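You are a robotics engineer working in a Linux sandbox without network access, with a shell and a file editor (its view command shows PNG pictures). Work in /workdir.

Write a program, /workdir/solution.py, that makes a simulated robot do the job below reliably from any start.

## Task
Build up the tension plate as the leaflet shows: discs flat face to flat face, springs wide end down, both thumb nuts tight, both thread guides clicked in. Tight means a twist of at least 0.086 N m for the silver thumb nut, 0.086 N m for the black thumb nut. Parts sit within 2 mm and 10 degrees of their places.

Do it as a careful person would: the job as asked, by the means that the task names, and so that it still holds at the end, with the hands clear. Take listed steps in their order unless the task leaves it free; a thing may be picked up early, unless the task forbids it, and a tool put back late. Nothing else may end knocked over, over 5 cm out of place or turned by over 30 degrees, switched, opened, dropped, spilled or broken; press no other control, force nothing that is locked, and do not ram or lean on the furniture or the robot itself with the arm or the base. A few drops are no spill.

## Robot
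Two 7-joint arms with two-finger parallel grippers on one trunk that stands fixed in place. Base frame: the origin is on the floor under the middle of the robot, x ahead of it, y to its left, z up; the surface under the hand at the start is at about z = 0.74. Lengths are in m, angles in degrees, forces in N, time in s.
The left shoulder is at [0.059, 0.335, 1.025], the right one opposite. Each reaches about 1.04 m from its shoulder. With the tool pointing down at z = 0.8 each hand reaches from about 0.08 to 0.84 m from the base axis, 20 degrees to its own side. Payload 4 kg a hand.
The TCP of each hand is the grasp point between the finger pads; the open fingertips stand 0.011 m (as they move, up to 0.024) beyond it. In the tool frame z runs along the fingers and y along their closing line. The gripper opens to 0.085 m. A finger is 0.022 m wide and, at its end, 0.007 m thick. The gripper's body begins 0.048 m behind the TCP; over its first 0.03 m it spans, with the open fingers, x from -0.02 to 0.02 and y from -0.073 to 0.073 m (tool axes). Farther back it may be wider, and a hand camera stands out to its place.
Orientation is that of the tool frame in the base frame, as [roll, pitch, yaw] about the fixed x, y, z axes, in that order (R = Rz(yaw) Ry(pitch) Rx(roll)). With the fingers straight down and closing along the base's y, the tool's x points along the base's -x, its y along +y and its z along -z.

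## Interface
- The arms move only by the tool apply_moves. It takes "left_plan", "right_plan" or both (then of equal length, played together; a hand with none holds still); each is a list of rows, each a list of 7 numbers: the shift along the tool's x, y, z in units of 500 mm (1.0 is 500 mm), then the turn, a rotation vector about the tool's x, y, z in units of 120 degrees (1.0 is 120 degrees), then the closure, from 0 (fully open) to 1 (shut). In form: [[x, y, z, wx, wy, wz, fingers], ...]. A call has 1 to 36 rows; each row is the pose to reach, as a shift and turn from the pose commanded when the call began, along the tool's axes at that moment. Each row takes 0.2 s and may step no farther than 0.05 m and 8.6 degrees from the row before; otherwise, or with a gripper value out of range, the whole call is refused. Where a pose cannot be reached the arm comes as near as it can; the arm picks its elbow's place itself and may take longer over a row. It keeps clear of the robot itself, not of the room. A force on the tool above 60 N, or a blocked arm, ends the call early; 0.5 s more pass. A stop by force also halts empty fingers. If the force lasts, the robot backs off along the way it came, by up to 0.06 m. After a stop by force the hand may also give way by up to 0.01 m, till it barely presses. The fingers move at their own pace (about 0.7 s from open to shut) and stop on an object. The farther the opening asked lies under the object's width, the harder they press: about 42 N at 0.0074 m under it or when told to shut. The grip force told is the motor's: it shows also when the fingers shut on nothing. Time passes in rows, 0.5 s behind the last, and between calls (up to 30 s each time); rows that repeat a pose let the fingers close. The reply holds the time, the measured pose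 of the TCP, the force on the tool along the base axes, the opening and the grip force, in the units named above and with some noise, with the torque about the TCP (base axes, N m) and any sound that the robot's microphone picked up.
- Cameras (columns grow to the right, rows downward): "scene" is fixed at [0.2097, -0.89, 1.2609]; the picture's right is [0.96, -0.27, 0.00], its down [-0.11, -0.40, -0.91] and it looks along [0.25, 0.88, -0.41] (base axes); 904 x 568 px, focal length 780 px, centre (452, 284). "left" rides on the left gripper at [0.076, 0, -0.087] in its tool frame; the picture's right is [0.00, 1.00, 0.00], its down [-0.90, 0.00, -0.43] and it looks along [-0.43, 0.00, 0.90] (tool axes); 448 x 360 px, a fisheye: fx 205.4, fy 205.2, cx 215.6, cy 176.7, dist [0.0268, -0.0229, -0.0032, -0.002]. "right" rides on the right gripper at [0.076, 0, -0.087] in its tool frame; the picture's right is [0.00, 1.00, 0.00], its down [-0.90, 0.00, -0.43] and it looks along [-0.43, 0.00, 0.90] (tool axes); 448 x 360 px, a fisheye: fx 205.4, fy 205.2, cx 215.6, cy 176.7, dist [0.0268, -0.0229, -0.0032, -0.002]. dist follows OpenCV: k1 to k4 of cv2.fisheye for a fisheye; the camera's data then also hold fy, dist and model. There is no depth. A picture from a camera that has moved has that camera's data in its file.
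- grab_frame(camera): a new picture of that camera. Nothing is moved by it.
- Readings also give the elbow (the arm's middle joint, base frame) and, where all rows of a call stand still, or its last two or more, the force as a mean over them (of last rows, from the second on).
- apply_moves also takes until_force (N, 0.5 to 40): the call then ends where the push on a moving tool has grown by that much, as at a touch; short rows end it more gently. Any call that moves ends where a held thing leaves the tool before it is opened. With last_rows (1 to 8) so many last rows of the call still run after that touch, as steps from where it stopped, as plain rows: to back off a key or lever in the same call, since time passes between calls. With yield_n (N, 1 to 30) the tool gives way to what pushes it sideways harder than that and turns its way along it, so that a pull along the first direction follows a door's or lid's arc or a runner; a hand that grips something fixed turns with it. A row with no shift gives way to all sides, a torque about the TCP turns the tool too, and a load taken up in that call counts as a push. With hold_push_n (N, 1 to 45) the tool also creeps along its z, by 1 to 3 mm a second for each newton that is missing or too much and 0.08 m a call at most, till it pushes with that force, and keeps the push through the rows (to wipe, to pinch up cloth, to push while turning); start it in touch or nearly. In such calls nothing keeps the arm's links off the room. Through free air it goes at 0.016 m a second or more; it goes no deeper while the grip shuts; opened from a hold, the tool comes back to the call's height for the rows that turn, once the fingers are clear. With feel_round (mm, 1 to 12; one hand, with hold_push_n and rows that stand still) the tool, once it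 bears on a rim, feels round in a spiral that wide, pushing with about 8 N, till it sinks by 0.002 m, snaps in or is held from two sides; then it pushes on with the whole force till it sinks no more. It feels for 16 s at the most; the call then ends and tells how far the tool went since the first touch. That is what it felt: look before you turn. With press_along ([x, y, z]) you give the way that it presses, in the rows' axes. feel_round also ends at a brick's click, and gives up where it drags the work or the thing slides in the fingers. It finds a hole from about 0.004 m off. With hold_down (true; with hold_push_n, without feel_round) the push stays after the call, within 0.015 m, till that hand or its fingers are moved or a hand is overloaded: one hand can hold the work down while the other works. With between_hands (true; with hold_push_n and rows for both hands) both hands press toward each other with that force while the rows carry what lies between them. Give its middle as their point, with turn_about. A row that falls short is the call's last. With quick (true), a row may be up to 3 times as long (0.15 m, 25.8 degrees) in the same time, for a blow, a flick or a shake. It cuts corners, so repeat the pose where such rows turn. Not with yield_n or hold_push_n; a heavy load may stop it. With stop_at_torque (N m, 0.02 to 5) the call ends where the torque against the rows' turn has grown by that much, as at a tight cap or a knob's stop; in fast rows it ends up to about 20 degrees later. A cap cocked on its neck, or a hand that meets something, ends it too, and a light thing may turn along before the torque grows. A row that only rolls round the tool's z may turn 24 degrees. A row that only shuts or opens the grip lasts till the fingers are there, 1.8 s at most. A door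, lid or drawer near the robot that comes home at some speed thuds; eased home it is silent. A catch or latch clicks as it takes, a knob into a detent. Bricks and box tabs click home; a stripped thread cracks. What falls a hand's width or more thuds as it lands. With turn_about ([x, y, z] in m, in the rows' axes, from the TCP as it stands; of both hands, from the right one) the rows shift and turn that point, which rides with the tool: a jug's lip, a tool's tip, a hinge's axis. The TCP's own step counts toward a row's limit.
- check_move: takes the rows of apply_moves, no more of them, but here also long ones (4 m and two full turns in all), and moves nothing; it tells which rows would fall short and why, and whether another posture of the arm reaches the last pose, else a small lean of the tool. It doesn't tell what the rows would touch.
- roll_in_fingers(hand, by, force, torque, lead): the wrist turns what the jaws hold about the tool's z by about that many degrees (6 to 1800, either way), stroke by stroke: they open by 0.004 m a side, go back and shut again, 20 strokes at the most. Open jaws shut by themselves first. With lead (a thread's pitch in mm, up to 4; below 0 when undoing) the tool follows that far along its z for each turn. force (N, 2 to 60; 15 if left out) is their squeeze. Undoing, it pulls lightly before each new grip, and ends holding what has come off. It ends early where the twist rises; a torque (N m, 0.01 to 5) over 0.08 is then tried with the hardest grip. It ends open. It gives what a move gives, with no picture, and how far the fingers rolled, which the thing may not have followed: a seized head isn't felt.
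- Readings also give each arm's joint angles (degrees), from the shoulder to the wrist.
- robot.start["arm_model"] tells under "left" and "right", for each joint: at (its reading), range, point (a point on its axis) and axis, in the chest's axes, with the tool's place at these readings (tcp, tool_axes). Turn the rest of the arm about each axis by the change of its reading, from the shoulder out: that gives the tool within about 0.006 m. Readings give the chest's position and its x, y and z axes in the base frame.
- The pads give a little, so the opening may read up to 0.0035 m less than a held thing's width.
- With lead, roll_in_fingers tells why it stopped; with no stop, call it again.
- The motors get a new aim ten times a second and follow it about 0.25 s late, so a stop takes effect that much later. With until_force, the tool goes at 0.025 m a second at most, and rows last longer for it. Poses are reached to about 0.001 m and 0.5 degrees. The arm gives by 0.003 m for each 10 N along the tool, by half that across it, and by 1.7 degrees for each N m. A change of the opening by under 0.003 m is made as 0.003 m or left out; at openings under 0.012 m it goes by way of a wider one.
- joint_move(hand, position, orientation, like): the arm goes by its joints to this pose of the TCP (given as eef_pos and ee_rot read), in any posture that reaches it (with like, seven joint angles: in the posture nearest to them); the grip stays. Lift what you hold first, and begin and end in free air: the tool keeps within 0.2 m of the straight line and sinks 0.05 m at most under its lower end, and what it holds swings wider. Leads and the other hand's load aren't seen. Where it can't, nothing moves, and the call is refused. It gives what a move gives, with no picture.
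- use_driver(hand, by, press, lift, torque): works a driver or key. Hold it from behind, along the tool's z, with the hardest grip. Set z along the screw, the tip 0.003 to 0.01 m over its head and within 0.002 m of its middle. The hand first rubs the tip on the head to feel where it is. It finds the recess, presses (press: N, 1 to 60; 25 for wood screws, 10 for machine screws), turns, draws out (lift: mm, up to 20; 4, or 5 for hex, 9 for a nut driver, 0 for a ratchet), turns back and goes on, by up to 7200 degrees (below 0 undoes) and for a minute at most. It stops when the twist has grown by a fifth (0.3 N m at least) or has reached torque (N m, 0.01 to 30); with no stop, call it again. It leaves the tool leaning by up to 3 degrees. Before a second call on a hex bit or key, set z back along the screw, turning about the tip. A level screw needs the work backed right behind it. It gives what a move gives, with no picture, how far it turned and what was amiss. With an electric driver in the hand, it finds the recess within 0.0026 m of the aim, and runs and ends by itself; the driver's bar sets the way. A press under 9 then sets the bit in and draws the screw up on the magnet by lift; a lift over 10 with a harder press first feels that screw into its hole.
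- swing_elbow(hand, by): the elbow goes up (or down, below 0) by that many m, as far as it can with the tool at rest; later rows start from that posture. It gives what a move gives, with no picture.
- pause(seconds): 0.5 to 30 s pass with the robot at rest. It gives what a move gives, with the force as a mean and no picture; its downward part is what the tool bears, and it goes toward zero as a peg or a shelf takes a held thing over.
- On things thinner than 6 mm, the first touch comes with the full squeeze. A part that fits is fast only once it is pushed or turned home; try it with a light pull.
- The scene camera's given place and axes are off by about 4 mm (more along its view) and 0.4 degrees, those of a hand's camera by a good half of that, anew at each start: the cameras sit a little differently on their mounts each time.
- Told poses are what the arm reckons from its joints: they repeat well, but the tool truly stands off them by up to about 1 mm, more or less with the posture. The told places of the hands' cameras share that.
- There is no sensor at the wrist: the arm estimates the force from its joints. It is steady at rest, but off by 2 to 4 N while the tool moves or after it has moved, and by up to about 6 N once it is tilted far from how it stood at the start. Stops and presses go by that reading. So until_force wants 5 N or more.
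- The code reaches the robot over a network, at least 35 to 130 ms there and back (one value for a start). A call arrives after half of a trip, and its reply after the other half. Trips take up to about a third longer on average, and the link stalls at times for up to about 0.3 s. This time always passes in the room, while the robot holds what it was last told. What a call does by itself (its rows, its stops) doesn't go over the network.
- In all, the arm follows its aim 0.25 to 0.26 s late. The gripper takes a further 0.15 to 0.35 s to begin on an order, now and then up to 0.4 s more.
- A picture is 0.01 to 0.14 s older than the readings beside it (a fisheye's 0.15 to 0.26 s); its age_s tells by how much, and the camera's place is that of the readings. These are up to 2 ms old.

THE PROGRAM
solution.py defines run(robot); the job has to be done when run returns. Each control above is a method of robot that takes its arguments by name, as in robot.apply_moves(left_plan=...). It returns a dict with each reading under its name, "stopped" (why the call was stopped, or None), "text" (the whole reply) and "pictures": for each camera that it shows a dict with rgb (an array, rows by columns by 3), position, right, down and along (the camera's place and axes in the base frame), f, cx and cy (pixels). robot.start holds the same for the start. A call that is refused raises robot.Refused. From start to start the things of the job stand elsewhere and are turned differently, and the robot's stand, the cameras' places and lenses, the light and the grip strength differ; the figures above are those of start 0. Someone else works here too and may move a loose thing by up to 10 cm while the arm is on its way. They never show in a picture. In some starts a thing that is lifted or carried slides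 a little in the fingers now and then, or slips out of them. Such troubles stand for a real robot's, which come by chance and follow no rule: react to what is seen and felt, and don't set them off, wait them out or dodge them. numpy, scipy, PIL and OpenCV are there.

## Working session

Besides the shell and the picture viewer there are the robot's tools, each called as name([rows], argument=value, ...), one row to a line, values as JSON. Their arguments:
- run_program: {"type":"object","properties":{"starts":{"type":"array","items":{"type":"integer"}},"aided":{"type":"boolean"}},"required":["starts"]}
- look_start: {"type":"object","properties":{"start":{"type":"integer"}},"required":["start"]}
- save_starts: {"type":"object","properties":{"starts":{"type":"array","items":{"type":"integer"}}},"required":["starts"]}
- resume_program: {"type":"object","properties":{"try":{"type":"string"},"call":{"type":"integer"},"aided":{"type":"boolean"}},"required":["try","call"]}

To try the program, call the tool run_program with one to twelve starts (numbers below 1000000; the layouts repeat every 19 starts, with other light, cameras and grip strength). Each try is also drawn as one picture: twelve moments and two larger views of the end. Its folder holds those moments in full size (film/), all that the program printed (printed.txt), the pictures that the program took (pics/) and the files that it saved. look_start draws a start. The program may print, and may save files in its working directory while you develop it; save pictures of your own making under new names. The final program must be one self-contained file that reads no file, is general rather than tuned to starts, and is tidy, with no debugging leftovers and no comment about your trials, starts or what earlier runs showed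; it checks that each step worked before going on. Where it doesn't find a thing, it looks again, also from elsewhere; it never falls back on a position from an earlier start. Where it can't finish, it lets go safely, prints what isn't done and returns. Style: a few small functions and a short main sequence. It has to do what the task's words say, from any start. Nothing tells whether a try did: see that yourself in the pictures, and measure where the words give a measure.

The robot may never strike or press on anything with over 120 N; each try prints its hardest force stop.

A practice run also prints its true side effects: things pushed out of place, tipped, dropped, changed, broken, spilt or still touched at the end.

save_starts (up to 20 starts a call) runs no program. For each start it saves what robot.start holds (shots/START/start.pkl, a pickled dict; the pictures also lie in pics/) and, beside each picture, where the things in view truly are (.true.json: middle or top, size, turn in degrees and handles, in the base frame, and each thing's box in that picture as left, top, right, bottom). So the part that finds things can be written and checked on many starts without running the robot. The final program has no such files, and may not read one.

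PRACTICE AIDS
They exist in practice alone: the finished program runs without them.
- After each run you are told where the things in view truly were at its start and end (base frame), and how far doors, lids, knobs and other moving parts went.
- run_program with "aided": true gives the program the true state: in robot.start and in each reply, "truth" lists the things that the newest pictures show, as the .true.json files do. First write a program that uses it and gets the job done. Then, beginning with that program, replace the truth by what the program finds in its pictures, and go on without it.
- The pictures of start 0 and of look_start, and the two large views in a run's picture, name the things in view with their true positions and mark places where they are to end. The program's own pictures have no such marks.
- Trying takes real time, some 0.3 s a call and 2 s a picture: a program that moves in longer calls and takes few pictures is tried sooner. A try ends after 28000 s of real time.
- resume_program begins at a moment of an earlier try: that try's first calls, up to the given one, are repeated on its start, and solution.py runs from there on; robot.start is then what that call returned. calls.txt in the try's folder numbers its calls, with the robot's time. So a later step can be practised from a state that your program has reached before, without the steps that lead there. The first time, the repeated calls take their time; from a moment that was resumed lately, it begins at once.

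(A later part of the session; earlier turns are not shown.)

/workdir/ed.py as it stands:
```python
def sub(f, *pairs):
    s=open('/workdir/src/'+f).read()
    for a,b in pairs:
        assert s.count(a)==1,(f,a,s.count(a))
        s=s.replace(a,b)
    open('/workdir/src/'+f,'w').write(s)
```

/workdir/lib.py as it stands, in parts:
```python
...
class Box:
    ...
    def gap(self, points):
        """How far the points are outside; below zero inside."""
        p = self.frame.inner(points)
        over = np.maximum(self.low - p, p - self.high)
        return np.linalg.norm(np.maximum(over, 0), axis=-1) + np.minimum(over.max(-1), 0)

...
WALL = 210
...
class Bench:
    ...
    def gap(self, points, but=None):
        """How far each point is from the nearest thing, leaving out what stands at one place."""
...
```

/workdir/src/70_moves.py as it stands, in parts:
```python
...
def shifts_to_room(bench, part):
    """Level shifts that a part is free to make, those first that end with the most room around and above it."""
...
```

```bash
cd /workdir; cat src/50_parts.py src/60_grips.py
```

```text
# ---------------------------------------------------------------- the parts and how they look

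STANDING, LYING, LEANING = range(3)


class Kind:
    """A round part, by the corners (radius, height) of its section and its tone against the table with a tolerance.

    The pads take it at the height of its waist, with their tips at best this deep beyond it. A knurled one shows ribs there.
    """

    def __init__(self, name, section, tone, spread, waist, depth, knurled=False, posture=STANDING):
        self.name, self.tone, self.spread = name, tone, spread
        self.depth, self.knurled, self.posture = depth, knurled, posture
        self.width, self.height = np.max(section, 0) * [2, 1]
        self.size = max(self.width, self.height)
        self.corners, self.waist = np.array(section) - [0, self.height / 2], waist - self.height / 2
        self.two_ended = set(map(tuple, self.corners)) != set(map(tuple, self.corners * [1, -1]))
        self.sides = np.roll(self.corners, -1, 0) - self.corners
        self.rims = np.vstack([ring(*corner) for corner in self.corners if corner[0]])
        self.body = cv2.erode(cv2.fillPoly(np.zeros((400, 200), np.uint8), [np.int32(self.corners * 10 + [0, 200])], 1), None)

    def holds(self, points):
        return lookup(self.body, np.stack([np.hypot(points[..., 0], points[..., 1]) * 10, points[..., 2] * 10 + 200], -1)) > 0

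    def outline(self, toward):
        """As seen from a direction in its xz plane: points on its edges, their directions, and how well each shows."""
        points, ways = [self.rims], [unit(np.cross(UP, self.rims))]
        for height in (-2, 3) if self.knurled else ():
            points.append(ring(self.width / 2, self.waist + height))
            ways.append(np.tile(UP * toward[0] ** 3, (len(points[-1]), 1)))
        for start, side in zip(self.corners, self.sides):
            cosine, count = side[0] * toward[2] / (side[1] * toward[0] + 1e-9), int(abs(side[1]) / 2.5)
            for sign in (-1, 1) if count and start[0] and abs(cosine) < 1 else ():
                spokes = np.array([[cosine, sign * np.sqrt(1 - cosine ** 2), 0], UP])
                points.append((start + (np.arange(count)[:, None] + 0.5) / count * side) @ spokes)
                ways.append(np.tile(unit(side @ spokes), (count, 1)))
        points, ways = np.vstack(points), np.vstack(ways)
        hidden = self.holds(points[:, None] + np.arange(0.5, 30, 0.5)[:, None] * toward).any(1)
        return points, ways, ~hidden * np.linalg.norm(np.cross(ways, toward), axis=1)

    def skin(self, view):
        """Points spread over the face that it shows along a frame's z."""
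        across = np.linspace(-0.5, 0.5, 13) * self.size
        rays = (grid(across, across, np.arange(20, -20, -0.25)) @ view.T).reshape(169, -1, 3)
        inside = self.holds(rays)
        hits = rays[np.arange(169), inside.argmax(1)][inside.any(1)]
        return 0.85 * hits[np.linspace(0, len(hits) - 1, 16).astype(int)]

    @cached_property
    def looks(self):
        """Tables of its outline and skin for every fifth degree between its axis and the line of sight."""
        views = [about("y", angle + 0.01) for angle in range(0, 181, 5)]
        outlines = [self.outline(view @ UP) for view in views]
        keep = min(max((weights > 0).sum() for *_, weights in outlines), min(len(weights) for *_, weights in outlines))
        rows = [[a[np.argsort(-outline[2])[:keep]] for a in outline] + [self.skin(view)] for outline, view in zip(outlines, views)]
        return [np.array(column, np.float32) for column in zip(*rows)]


def washer(bore, radius, height):
    return [(bore, 0), (radius, 0), (radius, height), (bore, height)]


def dish(bore, flat, radius):
    return [(bore, 0), (flat, 0), (radius, 4.1), (flat - 0.7, 2), (bore, 2)]


def beehive(foot, head, height):
    return [(foot - 1.2, 0), (foot, 0), ((foot + head) / 2 + 0.6, height / 2), (head, height), (head - 1.2, height)]


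def nut(bore, boss, radius):
    return [(bore, 0), (boss, 0), (boss, 5.3), (radius, 5.3), (radius, 17), (bore, 17)]


BLUE, RED = ((-0.85, -0.4, 0.5), (0.3, 0.12, 0.12)), ((-1, 1.05, -0.05), (0.3, 0.2, 0.12))
WHITE, BRASS = ((-0.15, 0.01, -0.01), (0.25, 0.05, 0.05)), ((-0.7, 0.2, -0.75), (0.3, 0.1, 0.2))
STEEL, WIRE = ((-0.25, -0.03, 0.03), (0.25, 0.06, 0.06)), ((-0.95, -0.04, 0.05), (0.27, 0.1, 0.1))
BLACK = (-1.25, -0.02, 0.04), (0.25, 0.06, 0.06)

SPACER = Kind("blue spacer barrel", washer(3.4, 12, 10), *BLUE, 5, 3.5)
GUIDE = Kind("thread guide", [(0, 0), (2, 0), (2, 8), (6.5, 8), (6.5, 10.8), (4, 12.5), (6.5, 14.2), (6.5, 26), (0, 26)],
             *WHITE, 20, 5, posture=LYING)
RED_FELT = Kind("red felt washer", washer(3.4, 10, 5), *RED, 2.5, 4.5)
WHITE_FELT = Kind("white felt washer", washer(2.9, 7.5, 5), *WHITE, 2.5, 4.5)
LARGE_DISC = Kind("large tension disc", dish(3.4, 12.2, 15.1), *STEEL, 3.8, 4.5)
SMALL_DISC = Kind("small tension disc", dish(2.9, 9.2, 11.5), *STEEL, 3.8, 4.5)
LARGE_SEAT = Kind("large spring seat", washer(3.4, 10, 5), *BRASS, 2.5, 4.5)
SMALL_SEAT = Kind("small spring seat", washer(3.2, 7.5, 5.2), *BRASS, 2.5, 4.5)
LARGE_SPRING = Kind("large beehive spring", beehive(9.2, 6, 18), *WIRE, 4, 3)
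SMALL_SPRING = Kind("small beehive spring", beehive(7.2, 4.9, 14), *WIRE, 4, 3)
BLACK_NUT = Kind("black thumb nut", nut(3.1, 7.2, 13.6), *BLACK, 10, 7)
SILVER_NUT = Kind("silver thumb nut", nut(2.6, 5.3, 10.4), *STEEL, 10, 7, knurled=True)
NUTS, DISCS = [BLACK_NUT, SILVER_NUT], [LARGE_DISC, SMALL_DISC]
ON_PEGS = [RED_FELT, LARGE_SEAT, SMALL_SEAT, LARGE_DISC, SMALL_DISC, WHITE_FELT]
SEARCH_ORDER = ON_PEGS + [SPACER, BLACK_NUT, LARGE_SPRING, SMALL_SPRING, SILVER_NUT, GUIDE]


@dataclass(eq=False)
class Part:
    """A part as it was seen: its middle, the way from its foot to its head, and how well the pictures bore it out."""
    kind: Kind
    centre: np.ndarray
    axis: np.ndarray
    score: float = 0.0

    @property
    def rims(self):
        return self.centre + self.kind.rims @ basis(self.axis)

    @cached_property
    def pillar(self):
        """An upright cylinder round it: x, y, radius and top."""
        return (*self.centre[:2], np.linalg.norm((self.rims - self.centre)[:, :2], axis=1).max() + 1, self.rims[:, 2].max())

    def overlaps(self, other):
        return np.linalg.norm((self.centre - other.centre)[:2]) < 0.42 * (self.kind.size + other.kind.size)

    def into(self, frame):
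        return replace(self, centre=frame.inner(self.centre), axis=self.axis @ frame.axes)

    def out_of(self, frame):
        return replace(self, centre=frame.outer(self.centre), axis=frame.axes @ self.axis)


def basis(axes, toward=(0.8, 0.6, 0.01)):
    """For each axis, the rows x, y, z of a frame with z along it and x as near as may be to a direction."""
    side = unit(np.cross(axes, toward))
    return np.stack([np.cross(side, axes), side, axes], -2)


def match(kind, views, bench, centres, axes):
    """How well the pictures show a kind in poses: for each of the axes, a row of centres that lie close together."""
    middle, edge, tone, total, seen = centres.mean(1), 0, 0, 20, 1e-6
    for view in views:
        toward = unit(view.eye - middle)
        row = np.round(np.degrees(np.arccos(dot(toward, axes).clip(-1, 1))) / 5).astype(int)
        points, ways, weights, skin = (table[row] for table in kind.looks)
        frames = basis(axes, toward)
        points, skin = middle[:, None] + points @ frames, middle[:, None] + skin @ frames
        shown = weights * view.shows(points) * ~bench.hides(points, view.eye)
        pixels = view.project(points)
        u, v = np.moveaxis(unit(view.project(points + 0.1 * ways @ frames) - pixels), -1, 0)
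        normals = np.float32(np.stack([v * v - u * u, -2 * u * v], -1) * shown[..., None])
        shifts = np.float32(view.project(centres) - view.project(middle)[:, None])[:, :, None]
        edge += np.einsum("nskc,nkc->ns", lookup(view.edges(bench), np.float32(2 * pixels + 0.5)[:, None] + 2 * shifts), normals) / 1000
        total += (0.7 * shown + 0.3 * weights).sum(1, keepdims=True)
        shown = np.float32(view.shows(skin) & ~bench.hides(skin, view.eye))
        tone += np.einsum("nskc,nk->nsc", lookup(view.tone, np.float32(view.project(skin))[:, None] + shifts), shown)
        seen += shown.sum(1)[:, None, None]
    off = (tone / seen - kind.tone) / kind.spread
    off[..., 0] *= np.where(off[..., 0] < 0, 0.5, 1)  # a part in the shade looks darker
    return edge / total - 0.04 * (off ** 2).sum(-1) - (centres[..., 0] > WALL - 5)


def best_pose(kind, scores, centres, axes):
    n, s = np.unravel_index(scores.argmax(), scores.shape)
    return Part(kind, centres[n, s], axes[n], scores[n, s])


def resting(kind, bench, places, axes):
    """For each axis, the centres of a kind that is set down at the places."""
    rims = np.float32(kind.rims[::2] @ basis(axes))[:, None]
    lift = (bench.height(rims + np.float32(places)[:, None]) - rims[..., 2]).max(-1)
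    return places * [1, 1, 0] + np.where(bench.on_plate(places), PLATE_TOP - rims[..., 2].min(-1), lift)[..., None] * UP


def directions(tilts, step):
    return np.array([about("z", yaw) @ about("y", tilt) @ UP for tilt in tilts
                     for yaw in np.linspace(0, 360, max(1, round(360 / step * np.sin(np.radians(tilt)))), endpoint=False)])


def axes_near(axis, posture, step):
    """An axis and those a step from it, turned as far as a posture leaves free: not at all, in heading, or in tilt too."""
    steps = grid(*[(-step, 0, step) if k < posture else (0,) for k in range(2)])
    return Rotation.from_rotvec(steps @ [UP, unit(np.cross(UP, axis))], degrees=True).apply(axis)


def refine(part, views, bench, posture, rounds):
    """The best pose at rest near a part's."""
    for level in range(rounds):
        axes = axes_near(part.axis, posture, 7 / 1.5 ** level)
        centres = resting(part.kind, bench, part.centre + grid(range(-2, 3), range(-2, 3), [0]) * 0.7 / 1.8 ** level, axes)
        part = best_pose(part.kind, match(part.kind, views, bench, centres, axes), centres, axes)
    return part


def refine_aloft(part, views, bench):
    """The best pose near or above a part's, whatever may bear it there."""
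    for level, heights in enumerate([range(-2, 10)] + [range(-3, 4)] * 4):
        axes = axes_near(part.axis, LEANING, 8 / 1.3 ** level)
        centres = np.tile(part.centre + grid(range(-4, 5), range(-4, 5), heights) * 2 / 1.9 ** level, (len(axes), 1, 1))
        part = best_pose(part.kind, match(part.kind, views, bench, centres, axes), centres, axes)
    return part


def fit_part(kind, views, bench, near, reach, rounds, posture):
    """The best pose of a kind at rest near a place, in so many rounds of refining the most promising axes."""
    axes, seeds = {STANDING: (np.array([UP, -UP][:1 + kind.two_ended]), 2), LYING: (directions([90], 15), rounds + 1),
                   LEANING: (directions(range(0, 181 if kind.two_ended else 91, 18), 20), rounds + 2)}[posture]
    shifts = grid(*[np.arange(-(reach // 1.5), reach // 1.5 + 1) * 1.5] * 2, [0])
    centres = resting(kind, bench, near + shifts[np.linalg.norm(shifts, axis=1) <= reach], axes)
    scores = match(kind, views, bench, centres, axes)
    starts = [Part(kind, centres[n, scores[n].argmax()], axes[n], scores[n].max()) for n in np.argsort(-scores.max(1))[:seeds]]
    return max((refine(part, views, bench, posture, rounds) for part in starts), key=lambda part: part.score)


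def fit_any(kind, views, bench, near, reach):
    """A guide on its side and anything else standing, unless the pictures clearly show it otherwise."""
    usual = fit_part(kind, views, bench, near, reach, 5, kind.posture)
    other = fit_part(kind, views, bench, near, reach, 4, LEANING)
    aloft = [refine_aloft(part, views, bench) for part in (usual, other)] if max(usual.score, other.score) < 0.5 else []
    slant = np.degrees(abs(np.diff(np.arccos(np.clip([other.axis[2], usual.axis[2]], -1, 1)))[0]))
    other.score -= 1 if slant < 8 else 0.1 if slant < 30 else 0.04
    return max([usual, other] + [replace(part, score=part.score - 0.15) for part in aloft], key=lambda part: part.score)


def fit_on_post(step, views, bench):
    """The part of a step where it shows best on its post: at its place, unless it is clearly higher up."""
    def best(heights):
        centres = np.array([grid([-0.6, 0, 0.6], step.post.y + np.array([-0.6, 0, 0.6]), [z]) for z in heights])
        axes = np.tile(UP * step.sense, (len(heights), 1))
        return best_pose(step.kind, match(step.kind, views, bench, centres, axes), centres, axes)
    seated = best(step.height + np.arange(-1, 1.1, 0.5))
    higher = best(np.arange(step.height + 2.5, step.post.top + step.kind.height / 2 + 1, 0.7))
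    return higher if higher.score > max(seated.score + 0.05, 0.2) else seated


def busy_spots(views, bench):
    """Places where edges of many directions meet, as they do at a part but not along a border."""
    places, total, weight = grid(np.arange(-214, WALL - 6, 2), np.arange(-580, 580, 2), [10]), 0, 1e-3
    places[bench.on_plate(places), 2] = PLATE_TOP + 5
    for view in views:
        edges = cv2.resize(view.edges(bench), None, fx=0.5, fy=0.5, interpolation=cv2.INTER_AREA) * view.free[..., None] / 1000
        strength = np.clip(np.linalg.norm(edges, axis=2) - 0.2, 0, None)
        mixed = blur(strength, 5) - np.linalg.norm(blur(unit(edges) * strength[..., None], 5), axis=2)
        share = unit(view.eye - places)[:, 2] ** 6
        near = share > 0.05
        share[~near] = 0
        share[near] *= view.shows(places[near]) & ~bench.leaflet.hides(places[near], view.eye)
        weight = weight + share
        share[near] *= view.sample(mixed, places[near])
        total = total + share
    busy, spots = total / weight, []
    places, busy = places[busy > 0.14], busy[busy > 0.14]
    while len(places):
        spots.append(places[busy.argmax()])
        far = np.linalg.norm(places - spots[-1], axis=1) > 13
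        places, busy = places[far], busy[far]
    return spots


def best_views(views, bench, place):
    clear = [view for view in views if view.shows(place) and not bench.hides(place + 4 * UP, view.eye)]
    return sorted(clear, key=lambda view: np.linalg.norm(view.eye - place))[:4]


def distinct(parts):
    """The parts, best first, without those that overlap a better one."""
    kept = []
    for part in sorted(parts, key=lambda part: -part.score):
        if not any(map(part.overlaps, kept)):
            kept.append(part)
    return kept


def sightings(kind, views, bench, spots, reach, posture):
    """Where among the spots the pictures may show a kind, best first."""
    seen = [(spot, best_views(views, bench, spot)) for spot in spots]
    rough = distinct(fit_part(kind, near, bench, spot, reach, 0, posture) for spot, near in seen if near)
    seen = [(part.centre, best_views(views, bench, part.centre) or views) for part in rough[:8] if part.score > 0]
    return distinct(fit_part(kind, near, bench, spot, 4, 3, posture) for spot, near in seen)

# ---------------------------------------------------------------- room for the hand, close looks and grips

LAYING_TILTS = -62, 30


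def shell(low, high, spacing):
    """Points all over the outside of a block."""
    points = grid(*[np.linspace(a, b, int(np.ceil((b - a) / spacing)) + 1) for a, b in zip(low, high)])
    return points[(np.isclose(points, low) | np.isclose(points, high)).any(1)]


@cache
def hand_points(inner, outer):
    """Points on the hand in its tool frame, with the fingers anywhere between two openings."""
    tip, a, b = fingertip(inner), inner / 2, outer / 2
    finger = np.vstack([shell((-10, a, tip - 1), (10, b + 7, tip), 5), shell((-11, a, tip - 30), (11, b + 8.5, tip - 2), 6),
                        shell((-14, b, tip - 45), (14, b + 22, tip - 30), 12),
                        shell((-20, b, tip - 65), (20, min(b + 40, 75), tip - 45), 20),
                        shell((-20, 0, -85), (20, min(b + 56, 76), tip - 65), 20)])
    barrel = [ring(10, 0)[::2] * (4.3 if z > -250 else 6) + UP * z for z in range(-82, -380, -25)]
    return np.vstack([finger, finger * [1, -1, 1], *barrel, shell((-56, -21, -128), (-38, 21, -82), 20),
                      shell((40, -16, -120), (100, 16, -81), 16), shell((38, -48, -163), (71, 48, -135), 20)])


def room(bench, pose, inner, outer, but=None):
    """The least gap between the hand in a pose and the things around it."""
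    return bench.gap(pose.frame.outer(hand_points(round(inner), round(outer))), but).min()


def travel(hand, bench, pose, opening):
    """Takes the empty hand to a pose with an opening, straight where there is room; tells whether it got there."""
    hand.get_ready()
    hand.held = None
    openings = sorted([hand.opening, opening])
    straight = all(room(bench, p, *openings) > 6 for p in [hand.pose] + line(hand.pose, pose, 12))
    corners = [pose] if straight else detour(hand.pose, pose)
    if not straight and opening != hand.opening and not hand.follow(corners[:1]):
        return False
    hand.opening = opening
    return hand.follow(corners)


def lookouts(hand, bench, place):
    """Poses with room from which the camera has a place in its picture, each with the way to the camera and its worth."""
    spots = place + np.vstack([ring(8, 0), ring(3, 4)])
    for yaw, (ahead, aside), back in product((90, 45, 135, 180, 0, 225), ((76, 0), (30, 65), (30, -65), (0, 0), (110, 0)), (0, 50)):
        poses = (Pose(place * [1, 1, 0] + about("z", yaw * hand.side) @ [ahead, aside, height] - [back, 0, 0], yaw * hand.side)
                 for height in (50, 75, 110, 150))
        pose = next((pose for pose in poses if room(bench, pose, FULL_OPEN, FULL_OPEN) > 12), None)
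        if pose:
            eye = pose.frame.outer(CAMERA)
            x, y, z = unit((place - eye) @ pose.frame.axes)
            if -0.6 < x < 0.35 and abs(y) < 0.6:
                worth = np.mean(~bench.hides(spots, eye)) ** 2 / np.linalg.norm(eye - place) * (1 - abs(yaw - 90) / 500)
                yield pose, unit(eye - place), worth


def look_closely(hand, bench, place):
    """Four views of a place: near, unhidden and from different sides."""
    options, chosen = list(lookouts(hand, bench, place)), []
    for _ in range(4 if options else 0):
        chosen.append(max(options, key=lambda o: o[2] * min([np.linalg.norm(o[1] - other[1]) + 0.1 for other in chosen] + [0.55])))
    views = []
    hand.park()
    for pose, *_ in sorted(chosen, key=lambda option: abs(option[0].yaw - 45 * hand.side)):
        travel(hand, bench, pose, FULL_OPEN)
        views.append(hand.look())
    return views


@dataclass
class Grip:
    """How to take a part: the pose, the width it has there, the opening to come with, and the way out and in.

    A disc is pinched where the fingertips have no room to reach past its rim.
    """
    pose: Pose
    width: float
    opening: float
    way: np.ndarray
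    pinched: bool


def way_out(bench, part, pose, width, opening):
    """A direction along which the hand has room to come in and to leave with the part, or None."""
    least = min(bench.gap(part.rims, part.centre).min(), 1) - 0.3
    slants = [(0, 0), (0.4, 0), (-0.4, 0), (0, 0.4), (0, -0.4), (0.9, 0), (-0.9, 0)]
    for way in [-pose.frame.axes[:, 2]] + [unit(np.array([*slant, 1])) for slant in slants]:
        shifts = [way * 4, way * 8, way * 13, way * 25, way * 25 + UP * 25, way * 25 + UP * 70]
        if all(bench.gap(part.rims + shift, part.centre).min() > least and
               room(bench, pose.moved(shift), width, opening, part.centre) > 1 for shift in shifts):
            return way


def grips(hand, bench, part, options):
    """The grips with room for the hand, best first, from options (cost, angles, offset and depth in the pads)."""
    kind, tried = part.kind, set()
    for _, angles, offset, depth, play in sorted((cost + 1.5 * (7 - play), *rest, play)
                                                 for cost, *rest in options for play in (7, 4, 2.5)):
        axes = Pose(None, *angles).frame.axes
        width, waist = (kind.height, 0) if abs(axes[:, 1] @ part.axis) > 0.7 else (kind.width, kind.waist)
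        middle = part.centre + waist * part.axis
        pose = Pose(middle - axes @ [offset, 0, fingertip(width) - depth], *angles)
        opening = 2 * (np.abs((part.rims - middle) @ axes[:, 1]).max() + play)
        if angles not in tried and room(bench, pose, width, opening + play, part.centre) > 0.7:
            way = way_out(bench, part, pose, width, opening + play)
            if way is not None:
                tried.add(angles)
                if hand.reaches(detour(hand.pose, pose.moved(25 * way)) + [pose]):
                    yield Grip(pose, width, opening, way, kind in DISCS and depth < 0)


def overview(hand, turn):
    """Views of the table on this hand's side; each turn has its own stations."""
    yaw, ahead, aside = ((90, 0, 0), (120, -25, 45), (65, 10, -45))[turn % 3]
    views, stations = [], [Pose(np.array([x + ahead, (y + aside) * hand.side, 150.0]), yaw * hand.side)
                           for x, row in ((10, 1), (-130, -1)) for y in (-40, 100, 240, 380, 500)[::row]]
    hand.other.park()
    hand.park()
    hand.follow(detour(hand.pose, stations[0]))
    hand.opening = FULL_OPEN
    for pose in stations:
        hand.follow([pose])
        views.append(hand.look())
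    return views


def straight_options(hand, part, offsets):
    """Ways to take a standing part from straight above."""
    depths = [4.5, 3.8, 3.1, 2.4, -2] if part.kind in DISCS else np.arange(part.kind.depth, 0.9, -0.7)
    return [(abs(yaw - 90) / 20 + 2 * abs(offset) + 3 * (depths[0] - depth), (yaw * hand.side, 0), offset, depth)
            for yaw, offset, depth in product(range(0, 271, 15), offsets, depths)]


def heading(axis):
    return np.degrees(np.arctan2(axis[1], axis[0]))


def guide_options(hand, part):
    """Ways to take a lying guide so that a quarter turn of the hand, camera up, stands it on its pin."""
    yaw = ((heading(part.axis) + 180) * hand.side + 50) % 360 - 50
    return [(tilt, (yaw * hand.side, tilt), offset, depth) for tilt, offset, depth in ((25, 2, 2.2), (33, 4, 2.2), (42, 6, 2.5))]


def standing_tilt(kind, axis, sense):
    """The tilt at which a hand would hold a part the right way up, given its axis in the tool's frame."""
    x, _, z = axis * (sense if kind.two_ended else -np.sign(axis[2]) or 1)
    return -np.degrees(np.arctan2(x, -z))


def laying_tilt(kind, axis, sense):
    """The tilt at which a hand would hold a part as it is best taken from the table."""
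    if abs(axis[1]) > 0.7:
        return 0
    tilt = standing_tilt(kind, axis, sense)
    return tilt % 180 - 90 if kind is GUIDE else tilt


def any_options(hand, part, sense):
    """Ways to take a part that lies badly; better those that leave the least to do once it is set down."""
    options = []
    for angles in product(hand.side * np.arange(0, 281, 10), range(-50, 51, 10), (0, -12, 12, -24, 24)):
        (yaw, tilt, lean), axis = angles, part.axis @ Pose(None, *angles).frame.axes
        askew = np.degrees(np.arcsin(min(abs(axis[1]), 1)))
        wanted = laying_tilt(part.kind, axis, sense)
        cost = min(askew, 90 - askew) + 0.25 * abs(tilt) + 0.6 * abs(lean) + abs(yaw - 110 * hand.side) / 30
        cost += 0.8 * abs(wanted - np.clip(wanted, *LAYING_TILTS)) + 0.1 * abs(wanted)
        cost += (askew > 45) * (12 if part.kind is GUIDE else 80) + 120 * (22 < askew < 72)
        shares = (1, 0.7, 0.53) + (-0.5,) * (tilt == lean == 0) if part.kind in DISCS else (1, 0.7, 0.35, -0.5)
        options += [(cost + 1.5 * abs(offset) + 12 * (1 - share), angles, offset, share * part.kind.depth)
                    for offset, share in product((0, -4, 4, -7, 7), shares)]
    return options
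```

```bash
cd /workdir; cat src/70_moves.py
```

```text
# ---------------------------------------------------------------- taking parts and fitting them

@dataclass(eq=False)
class Step:
    """A kind of part, the height at which its middle is to end, where, and whether head up (1) or head down (-1)."""
    kind: Kind
    height: float
    post: Post
    sense: int = 1

    @property
    def place(self):
        return np.array([self.post.x, self.post.y, self.height], float)

    def __str__(self):
        return f"{'lower ' * (self.sense < 0)}{self.kind.name} at the {self.post.name}"


STEPS = [Step(SPACER, 39, MAIN), Step(GUIDE, 39, RIGHT_HOLE), Step(GUIDE, 39, LEFT_HOLE),
         Step(WHITE_FELT, 36.5, PRE), Step(RED_FELT, 46.5, MAIN),
         Step(LARGE_DISC, 48.5, MAIN, -1), Step(SMALL_DISC, 38.5, PRE, -1), Step(SMALL_DISC, 43, PRE), Step(LARGE_DISC, 53, MAIN),
         Step(LARGE_SEAT, 55, MAIN), Step(SMALL_SEAT, 45, PRE), Step(SMALL_SPRING, 54.5, PRE), Step(LARGE_SPRING, 66.5, MAIN),
         Step(BLACK_NUT, 83.5, MAIN), Step(SILVER_NUT, 69.5, PRE)]


def fitting_options(hand, part, step):
    """Ways to take a part from which it can be fitted at once."""
    if part.kind is GUIDE and abs(part.axis[2]) < 0.3:
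        return guide_options(hand, part) if hand.side * step.post.y > 0 else []
    upright = part.axis[2] * step.sense if part.kind.two_ended else abs(part.axis[2])
    return straight_options(hand, part, (0,) if part.kind in NUTS + [GUIDE] else (0, -2.5, 2.5)) if upright > 0.99 else []


def pick(hand, bench, part, grip):
    """Takes the part and lifts it clear; tells whether the fingers caught it."""
    above = grip.pose.moved(25 * grip.way)
    if not travel(hand, bench, above, grip.opening):
        raise Trouble(f"the {part.kind.name} was not reached")
    hand.line_up(above)
    if not hand.lower(grip.pose):
        hand.follow([above])
        raise Trouble(f"the fingers met something beside the {part.kind.name}")
    if grip.pinched:
        hand.pinch(grip.width)
        place = grip.pose.place - UP * (grip.pose.place[2] - fingertip(grip.width) - part.rims[:, 2].min())
    else:
        hand.fingers(0)
        place = hand.tool.origin
    LOG("width", hand.width, grip.width)
    held = part.into(Frame(place, grip.pose.frame.axes))
    askew, give = 0.37 < abs(held.axis[1]) < 0.95, 2.8 if grip.pinched else 4
    if not (5 < hand.width < grip.opening - 3 if askew else grip.width - give < hand.width < grip.width + 1.5):
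        hand.fingers(grip.opening)
        hand.follow([above])
        return False
    ends = abs(held.axis[1]) > 0.7
    hand.held = replace(held, centre=held.centre * [1, 0, 1], axis=unit(held.axis * ([0, 1, 0] if ends else [1, 0, 1])))
    hand.held_width = hand.width
    hand.go(above, step=8)
    hand.check_hold()
    return True


def carrying(hand, centre, yaw, tilt):
    """The pose that brings the middle of the held part to a place."""
    return Pose(centre - Pose(np.zeros(3), yaw, tilt).frame.outer(hand.held.centre), yaw, tilt)


def retreat(pose):
    back = pose.moved(-30 * pose.frame.axes[:, 2])
    return [back, back.moved(UP * 20)]


def release(hand, play=4):
    """Opens the fingers a little and draws them back."""
    hand.fingers(hand.width + 2 * play)
    hand.held = None
    hand.follow(retreat(hand.pose), 15)


def free_places(bench):
    """Places on the table with room all round, those in front of the plate's middle first."""
    places = sorted(grid(range(-170, 41, 10), range(-300, 301, 10), [0]), key=lambda p: np.hypot(p[0] + 100, 1.5 * p[1]))
    around = np.vstack([ring(radius, 4) for radius in (1, 15, 32)])[::3]
    return (place for place in places if bench.gap(place + around).min() > 3.9)


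def set_down(hand, bench, step):
    """Lays the held part on a free place, as nearly as can be the way that the step wants it."""
    held, width = hand.held, hand.width
    tilt = np.clip(laying_tilt(held.kind, held.axis, step.sense), *LAYING_TILTS)

    def awkward(yaw):
        lying = heading(Pose(None, yaw, tilt).frame.axes @ held.axis)
        return abs(yaw - 90 * hand.side) + 3 * (held.kind is GUIDE) * max(abs((lying - 110 * np.sign(step.post.y)) % 360 - 180), 50)
    for place, yaw in product(islice(free_places(bench), 0, 80, 4), sorted(hand.side * np.arange(0, 271, 15), key=awkward)[:7]):
        pose = carrying(hand, place, yaw, tilt)
        fingers = pose.frame.outer(hand_points(round(width), round(width) + 8))
        pose = pose.moved(UP * max(0.2 - held.out_of(pose.frame).rims[:, 2].min(), 1 - fingers[:, 2].min()))
        way = detour(hand.pose, pose.moved(UP * 20))
        if room(bench, pose, width, width + 12) > 0.5 and hand.reaches(way + [pose] + retreat(pose)):
            hand.go(*way)
            hand.lower(pose)
            laid = held.out_of(hand.tool)
            release(hand)
            bench.parts.append(replace(laid, score=1))
            return
    raise Trouble(f"no free place was found for the {held.kind.name}")


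def shifts_to_room(bench, part):
    """Level shifts that a part is free to make, those first that end with the most room around and above it."""
    least = min(bench.gap(part.rims).min(), 0) - 1
    funnel = part.centre + np.vstack([ring(25, 0)[::5], ring(55, 30)[::12], ring(90, 90)[::18]])
    shifts = [about("z", yaw) @ [length, 0, 0] for yaw, length in product(range(0, 360, 15), (25, 50, 90))]
    free = [shift for shift in shifts if part.centre[0] + shift[0] > -170
            and all(bench.gap(part.rims + share * shift).min() > least for share in np.linspace(0, 1, 20))]
    return sorted(free, key=lambda shift: np.linalg.norm(shift) / 10 - bench.gap(funnel + shift).clip(None, 5).sum())


def shove(hand, bench, part):
    """Pushes a part that can't be taken toward more room with the shut fingertips; gives its shift, or None."""
    stances = sorted(product(hand.side * np.arange(0, 271, 30), range(-45, 46, 15), (0, -20, 20)),
                     key=lambda a: abs(a[0] - 90 * hand.side) / 10 + abs(a[1]) + abs(a[2]))
    for shift, angles, aside in product(shifts_to_room(bench, part)[:15], stances, (0, -0.3, 0.3)):
        points, way = Pose(np.zeros(3), *angles).frame.outer(hand_points(0, 0)), unit(shift)
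        tip = points[points[:, 2] < points[:, 2].min() + 3]
        behind = part.centre - way * (part.pillar[2] + 14) + aside * part.kind.width * np.cross(UP, way) - tip.mean(0)
        start = Pose(np.r_[behind[:2], part.rims[:, 2].min() + 1.5 - tip[:, 2].min()], *angles)
        end = start.moved(shift + 8 * way)
        poses = [start, *line(start, end, 8), *line(start, retreat(start)[0], 8), *retreat(start), *retreat(end)]
        if all(room(bench, pose, 0, 0) > 0.7 for pose in poses) and hand.reaches(detour(hand.pose, start) + [end] + retreat(end)):
            LOG("shove", shift, start)
            if travel(hand, bench, retreat(start)[0], 0) and hand.lower(start, 6):
                hand.lower(end, 6)
            hand.follow(retreat(hand.pose), 15)
            return shift


def bring_over(hand, bench, step, yaws=(90, 105, 120, 75, 135, 180)):
    """Carries the held part upright to just over its post or hole; gives the pose in which its foot is level with the mouth."""
    mouth = np.array([step.post.x, step.post.y, step.post.top + step.kind.height / 2])
    tilt = standing_tilt(step.kind, hand.held.axis, step.sense)
    for prepare in (hand.get_ready, hand.park):
        prepare()
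        hand.check_hold()
        for level in (carrying(hand, mouth, yaw * hand.side, tilt) for yaw in yaws):
            way, low = detour(hand.pose, level.moved(UP * 30)), level.moved(UP * -8)
            if room(bench, level, hand.width, hand.width + 10, mouth) > 4 and hand.reaches(way + [low] + retreat(low)):
                LOG("over", level.yaw, tilt)
                hand.go(*way)
                hand.line_up(level.moved(UP * 4))
                hand.check_hold()
                KEEP("held", (STEPS.index(step) if step in STEPS else -1, hand.held.centre, hand.held.axis, hand.tool.origin, hand.tool.axes), [hand.look()])
                return level
    raise Trouble(f"the {step.post.name} is out of the {hand.name} hand's reach")


def sink(hand, step, level, depth, least):
    """Lowers the held part that far, feeling round wherever it catches before the least depth."""
    for _ in range(4):
        hand.lower(replace(hand.pose, place=np.r_[hand.pose.place[:2], level.place[2] - depth]), 8)
        LOG("sunk", level.place[2] - hand.tool.origin[2], "of", depth)
        if hand.held and level.place[2] - hand.tool.origin[2] < least:
            hand.feel_round()
            LOG("felt", level.place[2] - hand.tool.origin[2], hand.tool.origin[:2] - level.place[:2])
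        hand.check_hold()
        if level.place[2] - hand.tool.origin[2] >= least:
            return
    raise Trouble(f"the {step} did not go on")


def fit_ring(hand, bench, step):
    level = bring_over(hand, bench, step)
    beyond = fingertip(step.kind.width) - hand.held.centre[2] - step.kind.height / 2
    depth = step.post.top - step.height + step.kind.height / 2 - max(beyond + 1.5, 0.5)
    sink(hand, step, level, depth, min(depth - 2, 19))
    release(hand)


def lay_anew(hand, bench, step):
    """Sets the held part down to be taken better; a disc that can't be turned over at once goes on a free peg first."""
    kind, wanted = hand.held.kind, laying_tilt(hand.held.kind, hand.held.axis, step.sense)
    pegs = [peg for peg in bench.pegs if peg[1] * hand.side > 0 and not any(map(Part(kind, peg, UP).overlaps, bench.parts))]
    if kind in DISCS and abs(wanted - np.clip(wanted, *LAYING_TILTS)) > 85 and pegs:
        x, y, z = min(pegs, key=np.linalg.norm)
        fit_ring(hand, bench, Step(kind, z, Post("peg", x, y, PEG_TOP), -step.sense))
        bench.parts.append(Part(kind, np.array([x, y, z]), UP * -step.sense, 1))
    else:
        set_down(hand, bench, step)


def fit_guide(hand, bench, step):
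    sink(hand, step, bring_over(hand, bench, step), 7, 4)
    release(hand, 5.5)
    click_in(hand, bench, step)


def click_in(hand, bench, step):
    """Presses the standing guide with the shut fingertips till it is heard to snap or is felt to be home."""
    home = Pose(step.place + UP * (GUIDE.height / 2 + fingertip(0)), 90 * hand.side)
    travel(hand, bench, home.moved(UP * 45), 0)
    for force in (20, 30):
        hand.go(home.moved(UP * 12))
        hand.follow([home.moved(UP * -12)], 2, until_force=force)
        snapped, proud = "snap" in hand.reply["text"], hand.tool.origin[2] - home.place[2]
        LOG("proud", proud, snapped)
        if snapped:
            break
    hand.go(home.moved(UP * 50))
    if not snapped and not -2 < proud < 0.6:
        raise Trouble(f"the {step} did not click in")


def fit_nut(hand, bench, step):
    """Starts the nut on its thread without letting go, makes sure by a light pull that it has caught, and tightens it."""
    level = bring_over(hand, bench, step, (60 + 60 * hand.side, 105, 90))
    for _ in range(3):
        hand.lower(level.moved(UP * -5), 8)
        hand.feel_round()
        seated = hand.pose
        hand.play([replace(seated, yaw=seated.yaw - turn) for turn in range(20, 121, 20)], hold_push_n=5)
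        LOG("started", level.place[2] - hand.tool.origin[2], seated.place[:2] - level.place[:2], hand.pose.yaw - seated.yaw)
        hand.check_hold()
        hand.lower(hand.pose.moved(UP * 8), 6)
        if hand.reply["stopped"]:
            hand.held = None
            return tighten(hand, step)
        LOG("not caught")
        hand.go(level.moved(UP * 4))
    raise Trouble(f"the {step} did not catch its thread")


def tighten(hand, step):
    """Runs the nut between the fingers down its post till it takes well over the twist that is asked."""
    start = hand.tool.origin[2]
    for _ in range(7):
        stopped = hand.call("roll_in_fingers", by=1800, lead=step.post.pitch, torque=0.2, force=25)["stopped"]
        LOG("nut", start - hand.tool.origin[2], hand.tool.origin)
        hand.opening = hand.width
        if stopped:
            break
        hand.go(replace(hand.pose, place=np.r_[0, step.post.y, hand.pose.place[2]]))
    release(hand, 0)
    if "torque asked for" not in (stopped or ""):
        raise Trouble(f"the {step} did not come tight")


def tighten_again(hand, bench, step, nut):
    """Takes hold of a nut that is on its post already, and tightens it."""
    pose = Pose(nut.centre + UP * (nut.kind.waist + fingertip(nut.kind.width) - nut.kind.depth + 2), 90 * hand.side)
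    if not (travel(hand, bench, pose.moved(UP * 35), nut.kind.width + 14) and hand.lower(pose)):
        raise Trouble(f"the {step} was not reached")
    tighten(hand, step)


def look_at_post(hand, bench, post):
    """Low views of a post from three sides."""
    views = []
    for yaw in (10, 35, 60):
        poses = (Pose(np.array([0, post.y, height]) - about("z", yaw * hand.side) @ [back, 0, 0], yaw * hand.side, 30)
                 for height, back in ((85, 25), (100, 25), (120, 20)))
        pose = next((pose for pose in poses if room(bench, pose, FULL_OPEN, FULL_OPEN) > 8), None)
        if pose:
            travel(hand, bench, pose, FULL_OPEN)
            views.append(hand.look())
    return views or [hand.look()]
```

```bash
cd /workdir; cat src/80_job.py; cat dev_head.py; cat t23.py
```

```text
# ---------------------------------------------------------------- the job

class Job:
    """The two hands, what is known of the bench, and the steps that are left."""

    def __init__(self, robot):
        self.hands = right, left = [Hand(robot, name) for name in SIDES]
        right.other, left.other = left, right
        self.todo, self.bench, self.turn = list(STEPS), None, 0
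        self.spare, self.inspected, self.post_views = [], [], {}
        self.mishaps = Trouble, robot.Refused

    def attempt(self, action, *arguments):
        """Runs an action; gives what went wrong in it, or None."""
        try:
            action(*arguments)
        except self.mishaps as mishap:
            LOG("TROUBLE", mishap)
            return mishap

    def hands_for(self, place):
        """The hands that work at a place, the nearer first."""
        return sorted((hand for hand in self.hands if hand.side * place[1] > -150), key=lambda hand: -hand.side * place[1])

    def get_to_know(self):
        """Finds the plate, the boards, the leaflet and the parts."""
        for hand in self.hands:
            hand.plate = Frame.flat(*ROUGH_PLATE)
            hand.set_posture((260, 200, 320)[self.turn])
            hand.fingers(FULL_OPEN)
        rough = find_plate([hand.look() for hand in self.hands])
        for hand in self.hands:
            hand.plate = Frame(hand.plate.outer(rough.origin), rough.axes)
            hand.take_up()
        close, wide, boards = [], [], []
        for hand in self.hands:
            close.append(calibrate(hand))
            wide.append(overview(hand, self.turn))
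            boards.append(find_board(wide[-1], hand.side))
        self.bench = Bench(boards, find_leaflet([views[k] for views in close for k in (1, 2, 3, 8)]))
        KEEP("bench", (boards, self.bench.leaflet), sum(wide + close, []))
        self.take_stock(sum(wide + close, []))

    def is_loose(self, part):
        """Whether a sighting is not just one of what has been fitted."""
        return not any(part.overlaps(Part(step.kind, step.place, UP)) for step in STEPS if step not in self.todo)

    def take_stock(self, views):
        """Notes the likeliest places of the parts that are still loose, and spare ones."""
        bench, wanted = self.bench, [step.kind for step in self.todo]
        spots, found = busy_spots(views, bench), []
        for kind in sorted(set(wanted), key=SEARCH_ORDER.index):
            postures, seen = [kind.posture, STANDING if kind.posture is LYING else LYING], []
            postures += [LEANING] * (kind is self.todo[0].kind and len(self.inspected) > 3)
            for search in [(bench.pegs, 3, STANDING)] * (kind in ON_PEGS) + [(spots, 8, posture) for posture in postures]:
                if sum(part.score > 0.5 for part in seen) < wanted.count(kind):
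                    seen = distinct(seen + list(filter(self.is_loose, sightings(kind, views, bench, *search))))
            for part in seen[:wanted.count(kind)]:
                spots = [s for s in spots if part.score < 0.55 or np.linalg.norm((s - part.centre)[:2]) > kind.width / 2 + 6]
            found += seen
            LOG("stock", kind.name, *(f"{p.centre} {p.axis[2]:.0f} {p.score:.2f} |" for p in seen[:4]))
        bench.parts, self.spare = [], []
        for part in sorted(found, key=lambda part: -part.score):
            if part.score > 0.2 and part.kind in wanted and not any(map(part.overlaps, bench.parts)):
                wanted.remove(part.kind)
                bench.parts.append(part)
            elif part.score > 0.1 and not any(other.score > 0.55 and part.overlaps(other) for other in bench.parts):
                self.spare.append(part)

    def look_again(self):
        self.turn += 1
        views = [view for hand in self.hands for view in overview(hand, self.turn)]
        KEEP("again", None, views)
        self.take_stock(views)

    def inspect(self, guess):
        """What lies at a guessed place, from a close look: a part of the guessed kind, unless another kind fits better."""
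        views = look_closely(self.hands_for(guess.centre)[0], self.bench, guess.centre)
        if not views:
            return guess
        fits = [fit_any(guess.kind, views, self.bench, guess.centre, 9)]
        if fits[0].score < 0.55:
            for other in (fits[0], fit_part(guess.kind, views, self.bench, guess.centre, 20, 1, guess.kind.posture)):
                if np.linalg.norm((other.centre - guess.centre)[:2]) > 5:
                    fits.append(fit_any(guess.kind, views, self.bench, other.centre, 8))
            centre = max(fits, key=lambda part: part.score).centre
            fits += [fit_part(kind, views, self.bench, centre, 4, 2, kind.posture) for kind in {step.kind for step in self.todo} - {guess.kind}]
        part = max(fits, key=lambda part: part.score)
        LOG("inspect", guess.kind.name, guess.centre, f"{guess.score:.2f} ->", part.kind.name * (part.kind is not guess.kind), part.centre, part.axis, f"{part.score:.2f}")
        KEEP("close", (guess.kind.name, guess.centre, part.centre, part.axis, part.score), views)
        return part

    def visits(self, part):
        """How often its place has been inspected for the step at hand."""
        return sum(map(part.overlaps, self.inspected))

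    def trust(self, part):
        return part.score - 0.08 * self.visits(part)

    def locate(self, step):
        """The part for a step, as it lies now."""
        def rank(part):
            handy = part.centre[1] * step.post.y > 0 if step.kind is GUIDE else part.axis[2] * step.sense > 0.9
            return not handy, part.centre[2] > 19, -part.score
        for least in (0.28, 0.25, 0.22):
            guesses, found = sorted((part for part in self.bench.parts if part.kind is step.kind), key=rank), {}
            for guess in guesses + sorted((part for part in self.spare if part.kind is step.kind), key=self.trust)[::-1][:3]:
                part = self.inspect(guess)
                self.bench.parts = [other for other in self.bench.parts if other is not guess]
                if part.score > least and self.is_loose(part):
                    self.bench.forget(part)
                    self.bench.parts.append(part)
                    if part.kind is step.kind:
                        found[part] = self.trust(part)
                self.inspected.append(part if part in found else guess)
                if found.get(part, 0) > 0.35:
                    break
            if found:
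                return max(found, key=found.get)
            self.look_again()
        raise Trouble(f"the {step.kind.name} was not found")

    def take(self, part, options):
        """Picks the part up in the best of the ways that options gives for a hand; gives that hand, or None."""
        for hand in self.hands_for(part.centre):
            for count, grip in enumerate(grips(hand, self.bench, part, options(hand)), 1):
                LOG("grip", hand.name, grip)
                if pick(hand, self.bench, part, grip):
                    return hand
                if count == 8 or not grip.pinched:
                    raise Trouble(f"the fingers did not close on the {part.kind.name}")

    def shove(self, part):
        """Has one of the hands push the part to a better place; tells whether there was a way."""
        self.bench.forget(part)
        shifts = (shove(hand, self.bench, part) for hand in self.hands_for(part.centre))
        shift = next((shift for shift in shifts if shift is not None), np.zeros(3))
        self.bench.parts.append(replace(part, centre=part.centre + shift))
        return shift.any()

    def fetch(self, step, begun=None):
        """Takes the part for a step in the grip that it is fitted with, first laying it down anew where it lies badly."""
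        for _ in range(6):
            part = begun or self.locate(step)
            if not begun and self.visits(part) > 3 and self.shove(part):
                continue
            if hand := self.take(part, lambda hand: fitting_options(hand, part, step)):
                self.bench.forget(part)
                return hand
            LOG("restage")
            if hand := self.take(part, lambda hand: any_options(hand, part, step.sense)):
                lay_anew(hand, self.bench, step)
                self.bench.forget(part)
            elif begun or not self.shove(part):
                raise Trouble(f"there is no room to take the {step.kind.name}")
            begun = None
        raise Trouble(f"the {step.kind.name} could not be stood up")

    def fit(self, step, begun):
        """Fetches and fits the step's part, or goes on with one that is on its post but not yet home."""
        hand = self.hands_for(step.place)[0]
        if step.kind is GUIDE:
            click_in(hand, self.bench, step) if begun else fit_guide(self.fetch(step), self.bench, step)
        elif step.kind in NUTS:
            tighten_again(hand, self.bench, step, begun) if begun else fit_nut(self.fetch(step), self.bench, step)
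        else:
            fit_ring(self.fetch(step, begun), self.bench, step)

    def do(self, step):
        """Works at a step till its part has been felt to go home and is seen in its place."""
        hand, begun, last_turn, self.inspected = self.hands_for(step.place)[0], None, self.turn + 8, []
        before = fit_on_post(step, self.post_views.get(step.post) or look_at_post(hand, self.bench, step.post), self.bench)
        for _ in range(10):
            if trouble := self.attempt(self.fit, step, begun):
                self.attempt(self.let_go)
            self.post_views[step.post] = look_at_post(hand, self.bench, step.post)
            seen = fit_on_post(step, self.post_views[step.post], self.bench)
            KEEP("post", STEPS.index(step), self.post_views[step.post])
            LOG("post", f"{before.score:.2f} {seen.score:.2f} {seen.centre[2] - step.height:+.1f}")
            begun = seen if seen.score > max(before.score, 0) + (0.09 if trouble else 0.04) else None
            if begun and begun.centre[2] < step.height + 2 and not (trouble and step.kind in NUTS + [GUIDE]):
                self.bench.pillars.append(begun.pillar)
                return
            if self.turn > last_turn:
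                break
            if not begun:
                self.look_again()
        raise trouble or Trouble(f"the {step} is not seen in its place")

    def work(self):
        while trouble := self.attempt(self.get_to_know):
            self.turn += 1
            if self.turn == 3:
                raise trouble
            self.clear_away()
        while self.todo:
            LOG("=====", self.todo[0])
            self.do(self.todo[0])
            self.todo.pop(0)

    def let_go(self):
        """Lays down what a hand still holds."""
        for hand in self.hands:
            if hand.held:
                set_down(hand, self.bench, self.todo[0])

    def clear_away(self):
        for action in (self.let_go, *(hand.park for hand in self.hands)):
            self.attempt(action)


def run(robot):
    job = Job(robot)
    if trouble := job.attempt(job.work):
        print(f"Stopped, because {trouble}. Not done:", "; ".join(map(str, job.todo[:2])))
    job.clear_away()

import pickle as _pk, time as _time, traceback as _tb
np.set_printoptions(precision=2, suppress=True, linewidth=200)
_LOGF = []
def LOG(*a):
    if not _LOGF: _LOGF.append(open("log.txt", "a"))
    print(*a, file=_LOGF[0], flush=True)
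TRUTH = {}
LAST = []
class Spy:
    def __init__(s, r): s.r, s.start, s.Refused, s.n = r, r.start, r.Refused, 0
    def __getattr__(s, k):
        def f(**kw):
            s.n += 1; t = _time.time()
            r = getattr(s.r, k)(**kw)
            for th in r.get("truth", []) or []: TRUTH[th["name"], tuple(th["centre"])] = th
            if r.get("truth"): LAST[:] = r["truth"]
            h = kw.get("hand") or ("left" if "left_plan" in kw else "right" if "right_plan" in kw else None)
            o = {a: b for a, b in kw.items() if "plan" not in a and a not in ("hand", "position", "orientation", "like", "press_along")}
            if k == "grab_frame": LOG(f"#{s.n} look", kw["camera"])
            elif h and h + "_eef_pos" in r:
                known = ("time", "left_", "right_", "chest", "left joints", "right joints")
                extra = " | ".join(l for l in r["text"].split("\n") if not l.startswith(known))
                LOG(f"#{s.n} t={r['time']} {k[:5]} {h[0]} n={len(kw.get(h+'_plan',[]))}", o or "", r[h + "_eef_pos"], r[h + "_ee_rot"], "F", r[h + "_force"], "w", r[h + "_width"], r[h + "_grip_force"], "j", [round(a) for a in r[h + "_joint angles"]], extra)
            else: LOG(f"#{s.n}", k, o, r["text"][:300].replace("\n", " | "))
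            return r
        return f
def DUMP(name, obj): _pk.dump(obj, open(name + ".pkl", "wb"))
def RAW(views): return [(v.picture, v.tool, v.eye, v.axes) for v in views]
_KEPT = [0]
def KEEP(tag, info, views):
    _KEPT[0] += 1
    DUMP(f"k{_KEPT[0]:03d}_{tag}", dict(info=info if tag != "bench" else ([(b.origin, b.axes) for b in info[0]], (info[1].frame.origin, info[1].frame.axes)), views=RAW(views), truth=list(LAST)))
if "run" in globals():
    _run = run
    def run(robot):
        try: _run(Spy(robot))
        except Exception: LOG(_tb.format_exc()); print(_tb.format_exc()[-200:])
        import resource; LOG("END cpu", _time.process_time(), "MB", resource.getrusage(0).ru_maxrss / 1000)
from tools import *
class R: 
    Refused=Exception
for n in map(int,sys.argv[1:]):
    d=scene(n); J=Job.__new__(Job); J.bench=d['bench']; J.todo=list(STEPS); t0=time.time()
    J.take_stock(d['views']+d['cal']); out=[]
    for t in d['parts']:
        k=KIND[t['name']]; near=lambda p:p.kind is k and np.linalg.norm(p.centre[:2]-t['c'][:2])<9
        c=[p for p in J.bench.parts if near(p)]; sp=[p for p in J.spare if p.kind is k]
        if c:
            if c[0].score<.4: out.append(f'{k.name} {c[0].score:.2f}')
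        else: out.append(f'!!{k.name} spare '+' '.join('*'*int(near(p))+f'{p.score:.2f}' for p in sp[:6]))
    F=[f'{p.kind.name}{p.centre.round()}{p.score:.2f}' for p in J.bench.parts if not any(t['name']==p.kind.name and np.linalg.norm(p.centre[:2]-t['c'][:2])<9 for t in d['parts'])]
    print(n,f'{time.time()-t0:.0f}s',' | '.join(out),'FALSE' if F else '',*F,'sparemax',f'{max([p.score for p in J.spare],default=0):.2f}',flush=True)
```

```bash
cd /workdir; cp -r src old/src_035; python3 - <<'E'
from ed import sub
sub('50_parts.py',("""    return edge / total - 0.04 * (off ** 2).sum(-1) - (centres[..., 0] > WALL - 5)
""","""    astray = (centres[..., 0] > WALL - 25) | (bench.leaflet.gap(centres) < 1)
    return edge / total - 0.04 * (off ** 2).sum(-1) - 0.35 * astray
"""))
sub('70_moves.py',("shifts_to_room(bench, part)[:15]","shifts_to_room(bench, part)[:8]"))
sub('80_job.py',("job.todo[:2]","job.todo"))
E
sed -i 's/J.todo=list(STEPS);/J.todo=list(STEPS); J.inspected=[];/' t23.py; ./build.sh; nproc; free -m; (python3 t23.py 0 1 2 3 4 5 6 7 8 9 > /tmp/a.txt & python3 t23.py 10 11 12 13 14 15 16 17 18 > /tmp/b.txt; wait); cat /tmp/a.txt /tmp/b.txt; cat st.sh; cat sh.sh
```

```text
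2
               total        used        free      shared  buff/cache   available
Mem:            3984         437        2754          13        1056        3547
Swap:              0           0           0
0 12s thread guide 0.32 | thread guide 0.35  sparemax 0.17
1 11s   sparemax 0.35
2 14s thread guide 0.36  sparemax 0.35
3 15s thread guide 0.31  sparemax 0.25
4 21s   sparemax 0.37
5 19s thread guide 0.34 | black thumb nut 0.36 | thread guide 0.31  sparemax 0.40
6 14s   sparemax 0.36
7 13s   sparemax 0.32
8 12s thread guide 0.34  sparemax 0.21
9 13s   sparemax 0.36
10 11s thread guide 0.24  sparemax 0.27
11 11s thread guide 0.38  sparemax 0.25
12 12s thread guide 0.40  sparemax 0.40
13 15s thread guide 0.32 | thread guide 0.29  sparemax 0.40
14 13s   sparemax 0.42
15 16s !!large beehive spring spare *0.20 0.17 0.16 FALSE large beehive spring[45. 79. 16.]0.32 sparemax 0.31
16 11s   sparemax 0.33
17 20s silver thumb nut 0.37 | thread guide 0.32  sparemax 0.28
18 17s !!black thumb nut spare *0.16  sparemax 0.32
#!/bin/bash
# usage: st.sh NNN : one-line-per-event summary of a run
for d in $(ls -d runs/$1_* | sort -V); do
echo "${d#runs/}: $(grep -c '^post' $d/log.txt) posts, $(grep -c '^restage' $d/log.txt) restage, $(grep -c '^felt' $d/log.txt) felt, $(grep -c '^inspect' $d/log.txt) insp, $(ls $d | grep -c again) again, $(grep -c 'out of reach,' $d/log.txt) short, $(grep -c thud $d/log.txt) thud, t=$(grep -o '^#[0-9]* t=[0-9]*' $d/log.txt | tail -1) $(grep END $d/log.txt | cut -c1-13)"
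grep -E '^TROUBLE|Error' $d/log.txt | cut -c1-130 | sed 's/^/      /'
done
#!/bin/bash
# usage: sh.sh RUN [width] : compact non-call log
grep -v -E '^#.*look|^stock|^calib|^peg|^plate|^leaflet|^restage' runs/$1/log.txt | awk '!/^#/ || /heard|left the tool|force on the tool (rose|above|exceed)|blocked/' | sed -E 's/np.(float|int)64//g; s/array//g; s/; the commanded pose.*//; s/ j \[[^]]*\]//; s/([0-9]\.[0-9])[0-9]{1,}/\1/g; s/ +/ /g; s/Grip\(pose=Pose\(place=//; s/, width=.*opening=/ o/; s/, way=.*pinched=/ /; s/^(#[0-9]*) t=.*\] w /\1 w /; s/[()]//g; s/\[ /[/g; s/ \]/]/g' | cut -c1-${2:-150}
```

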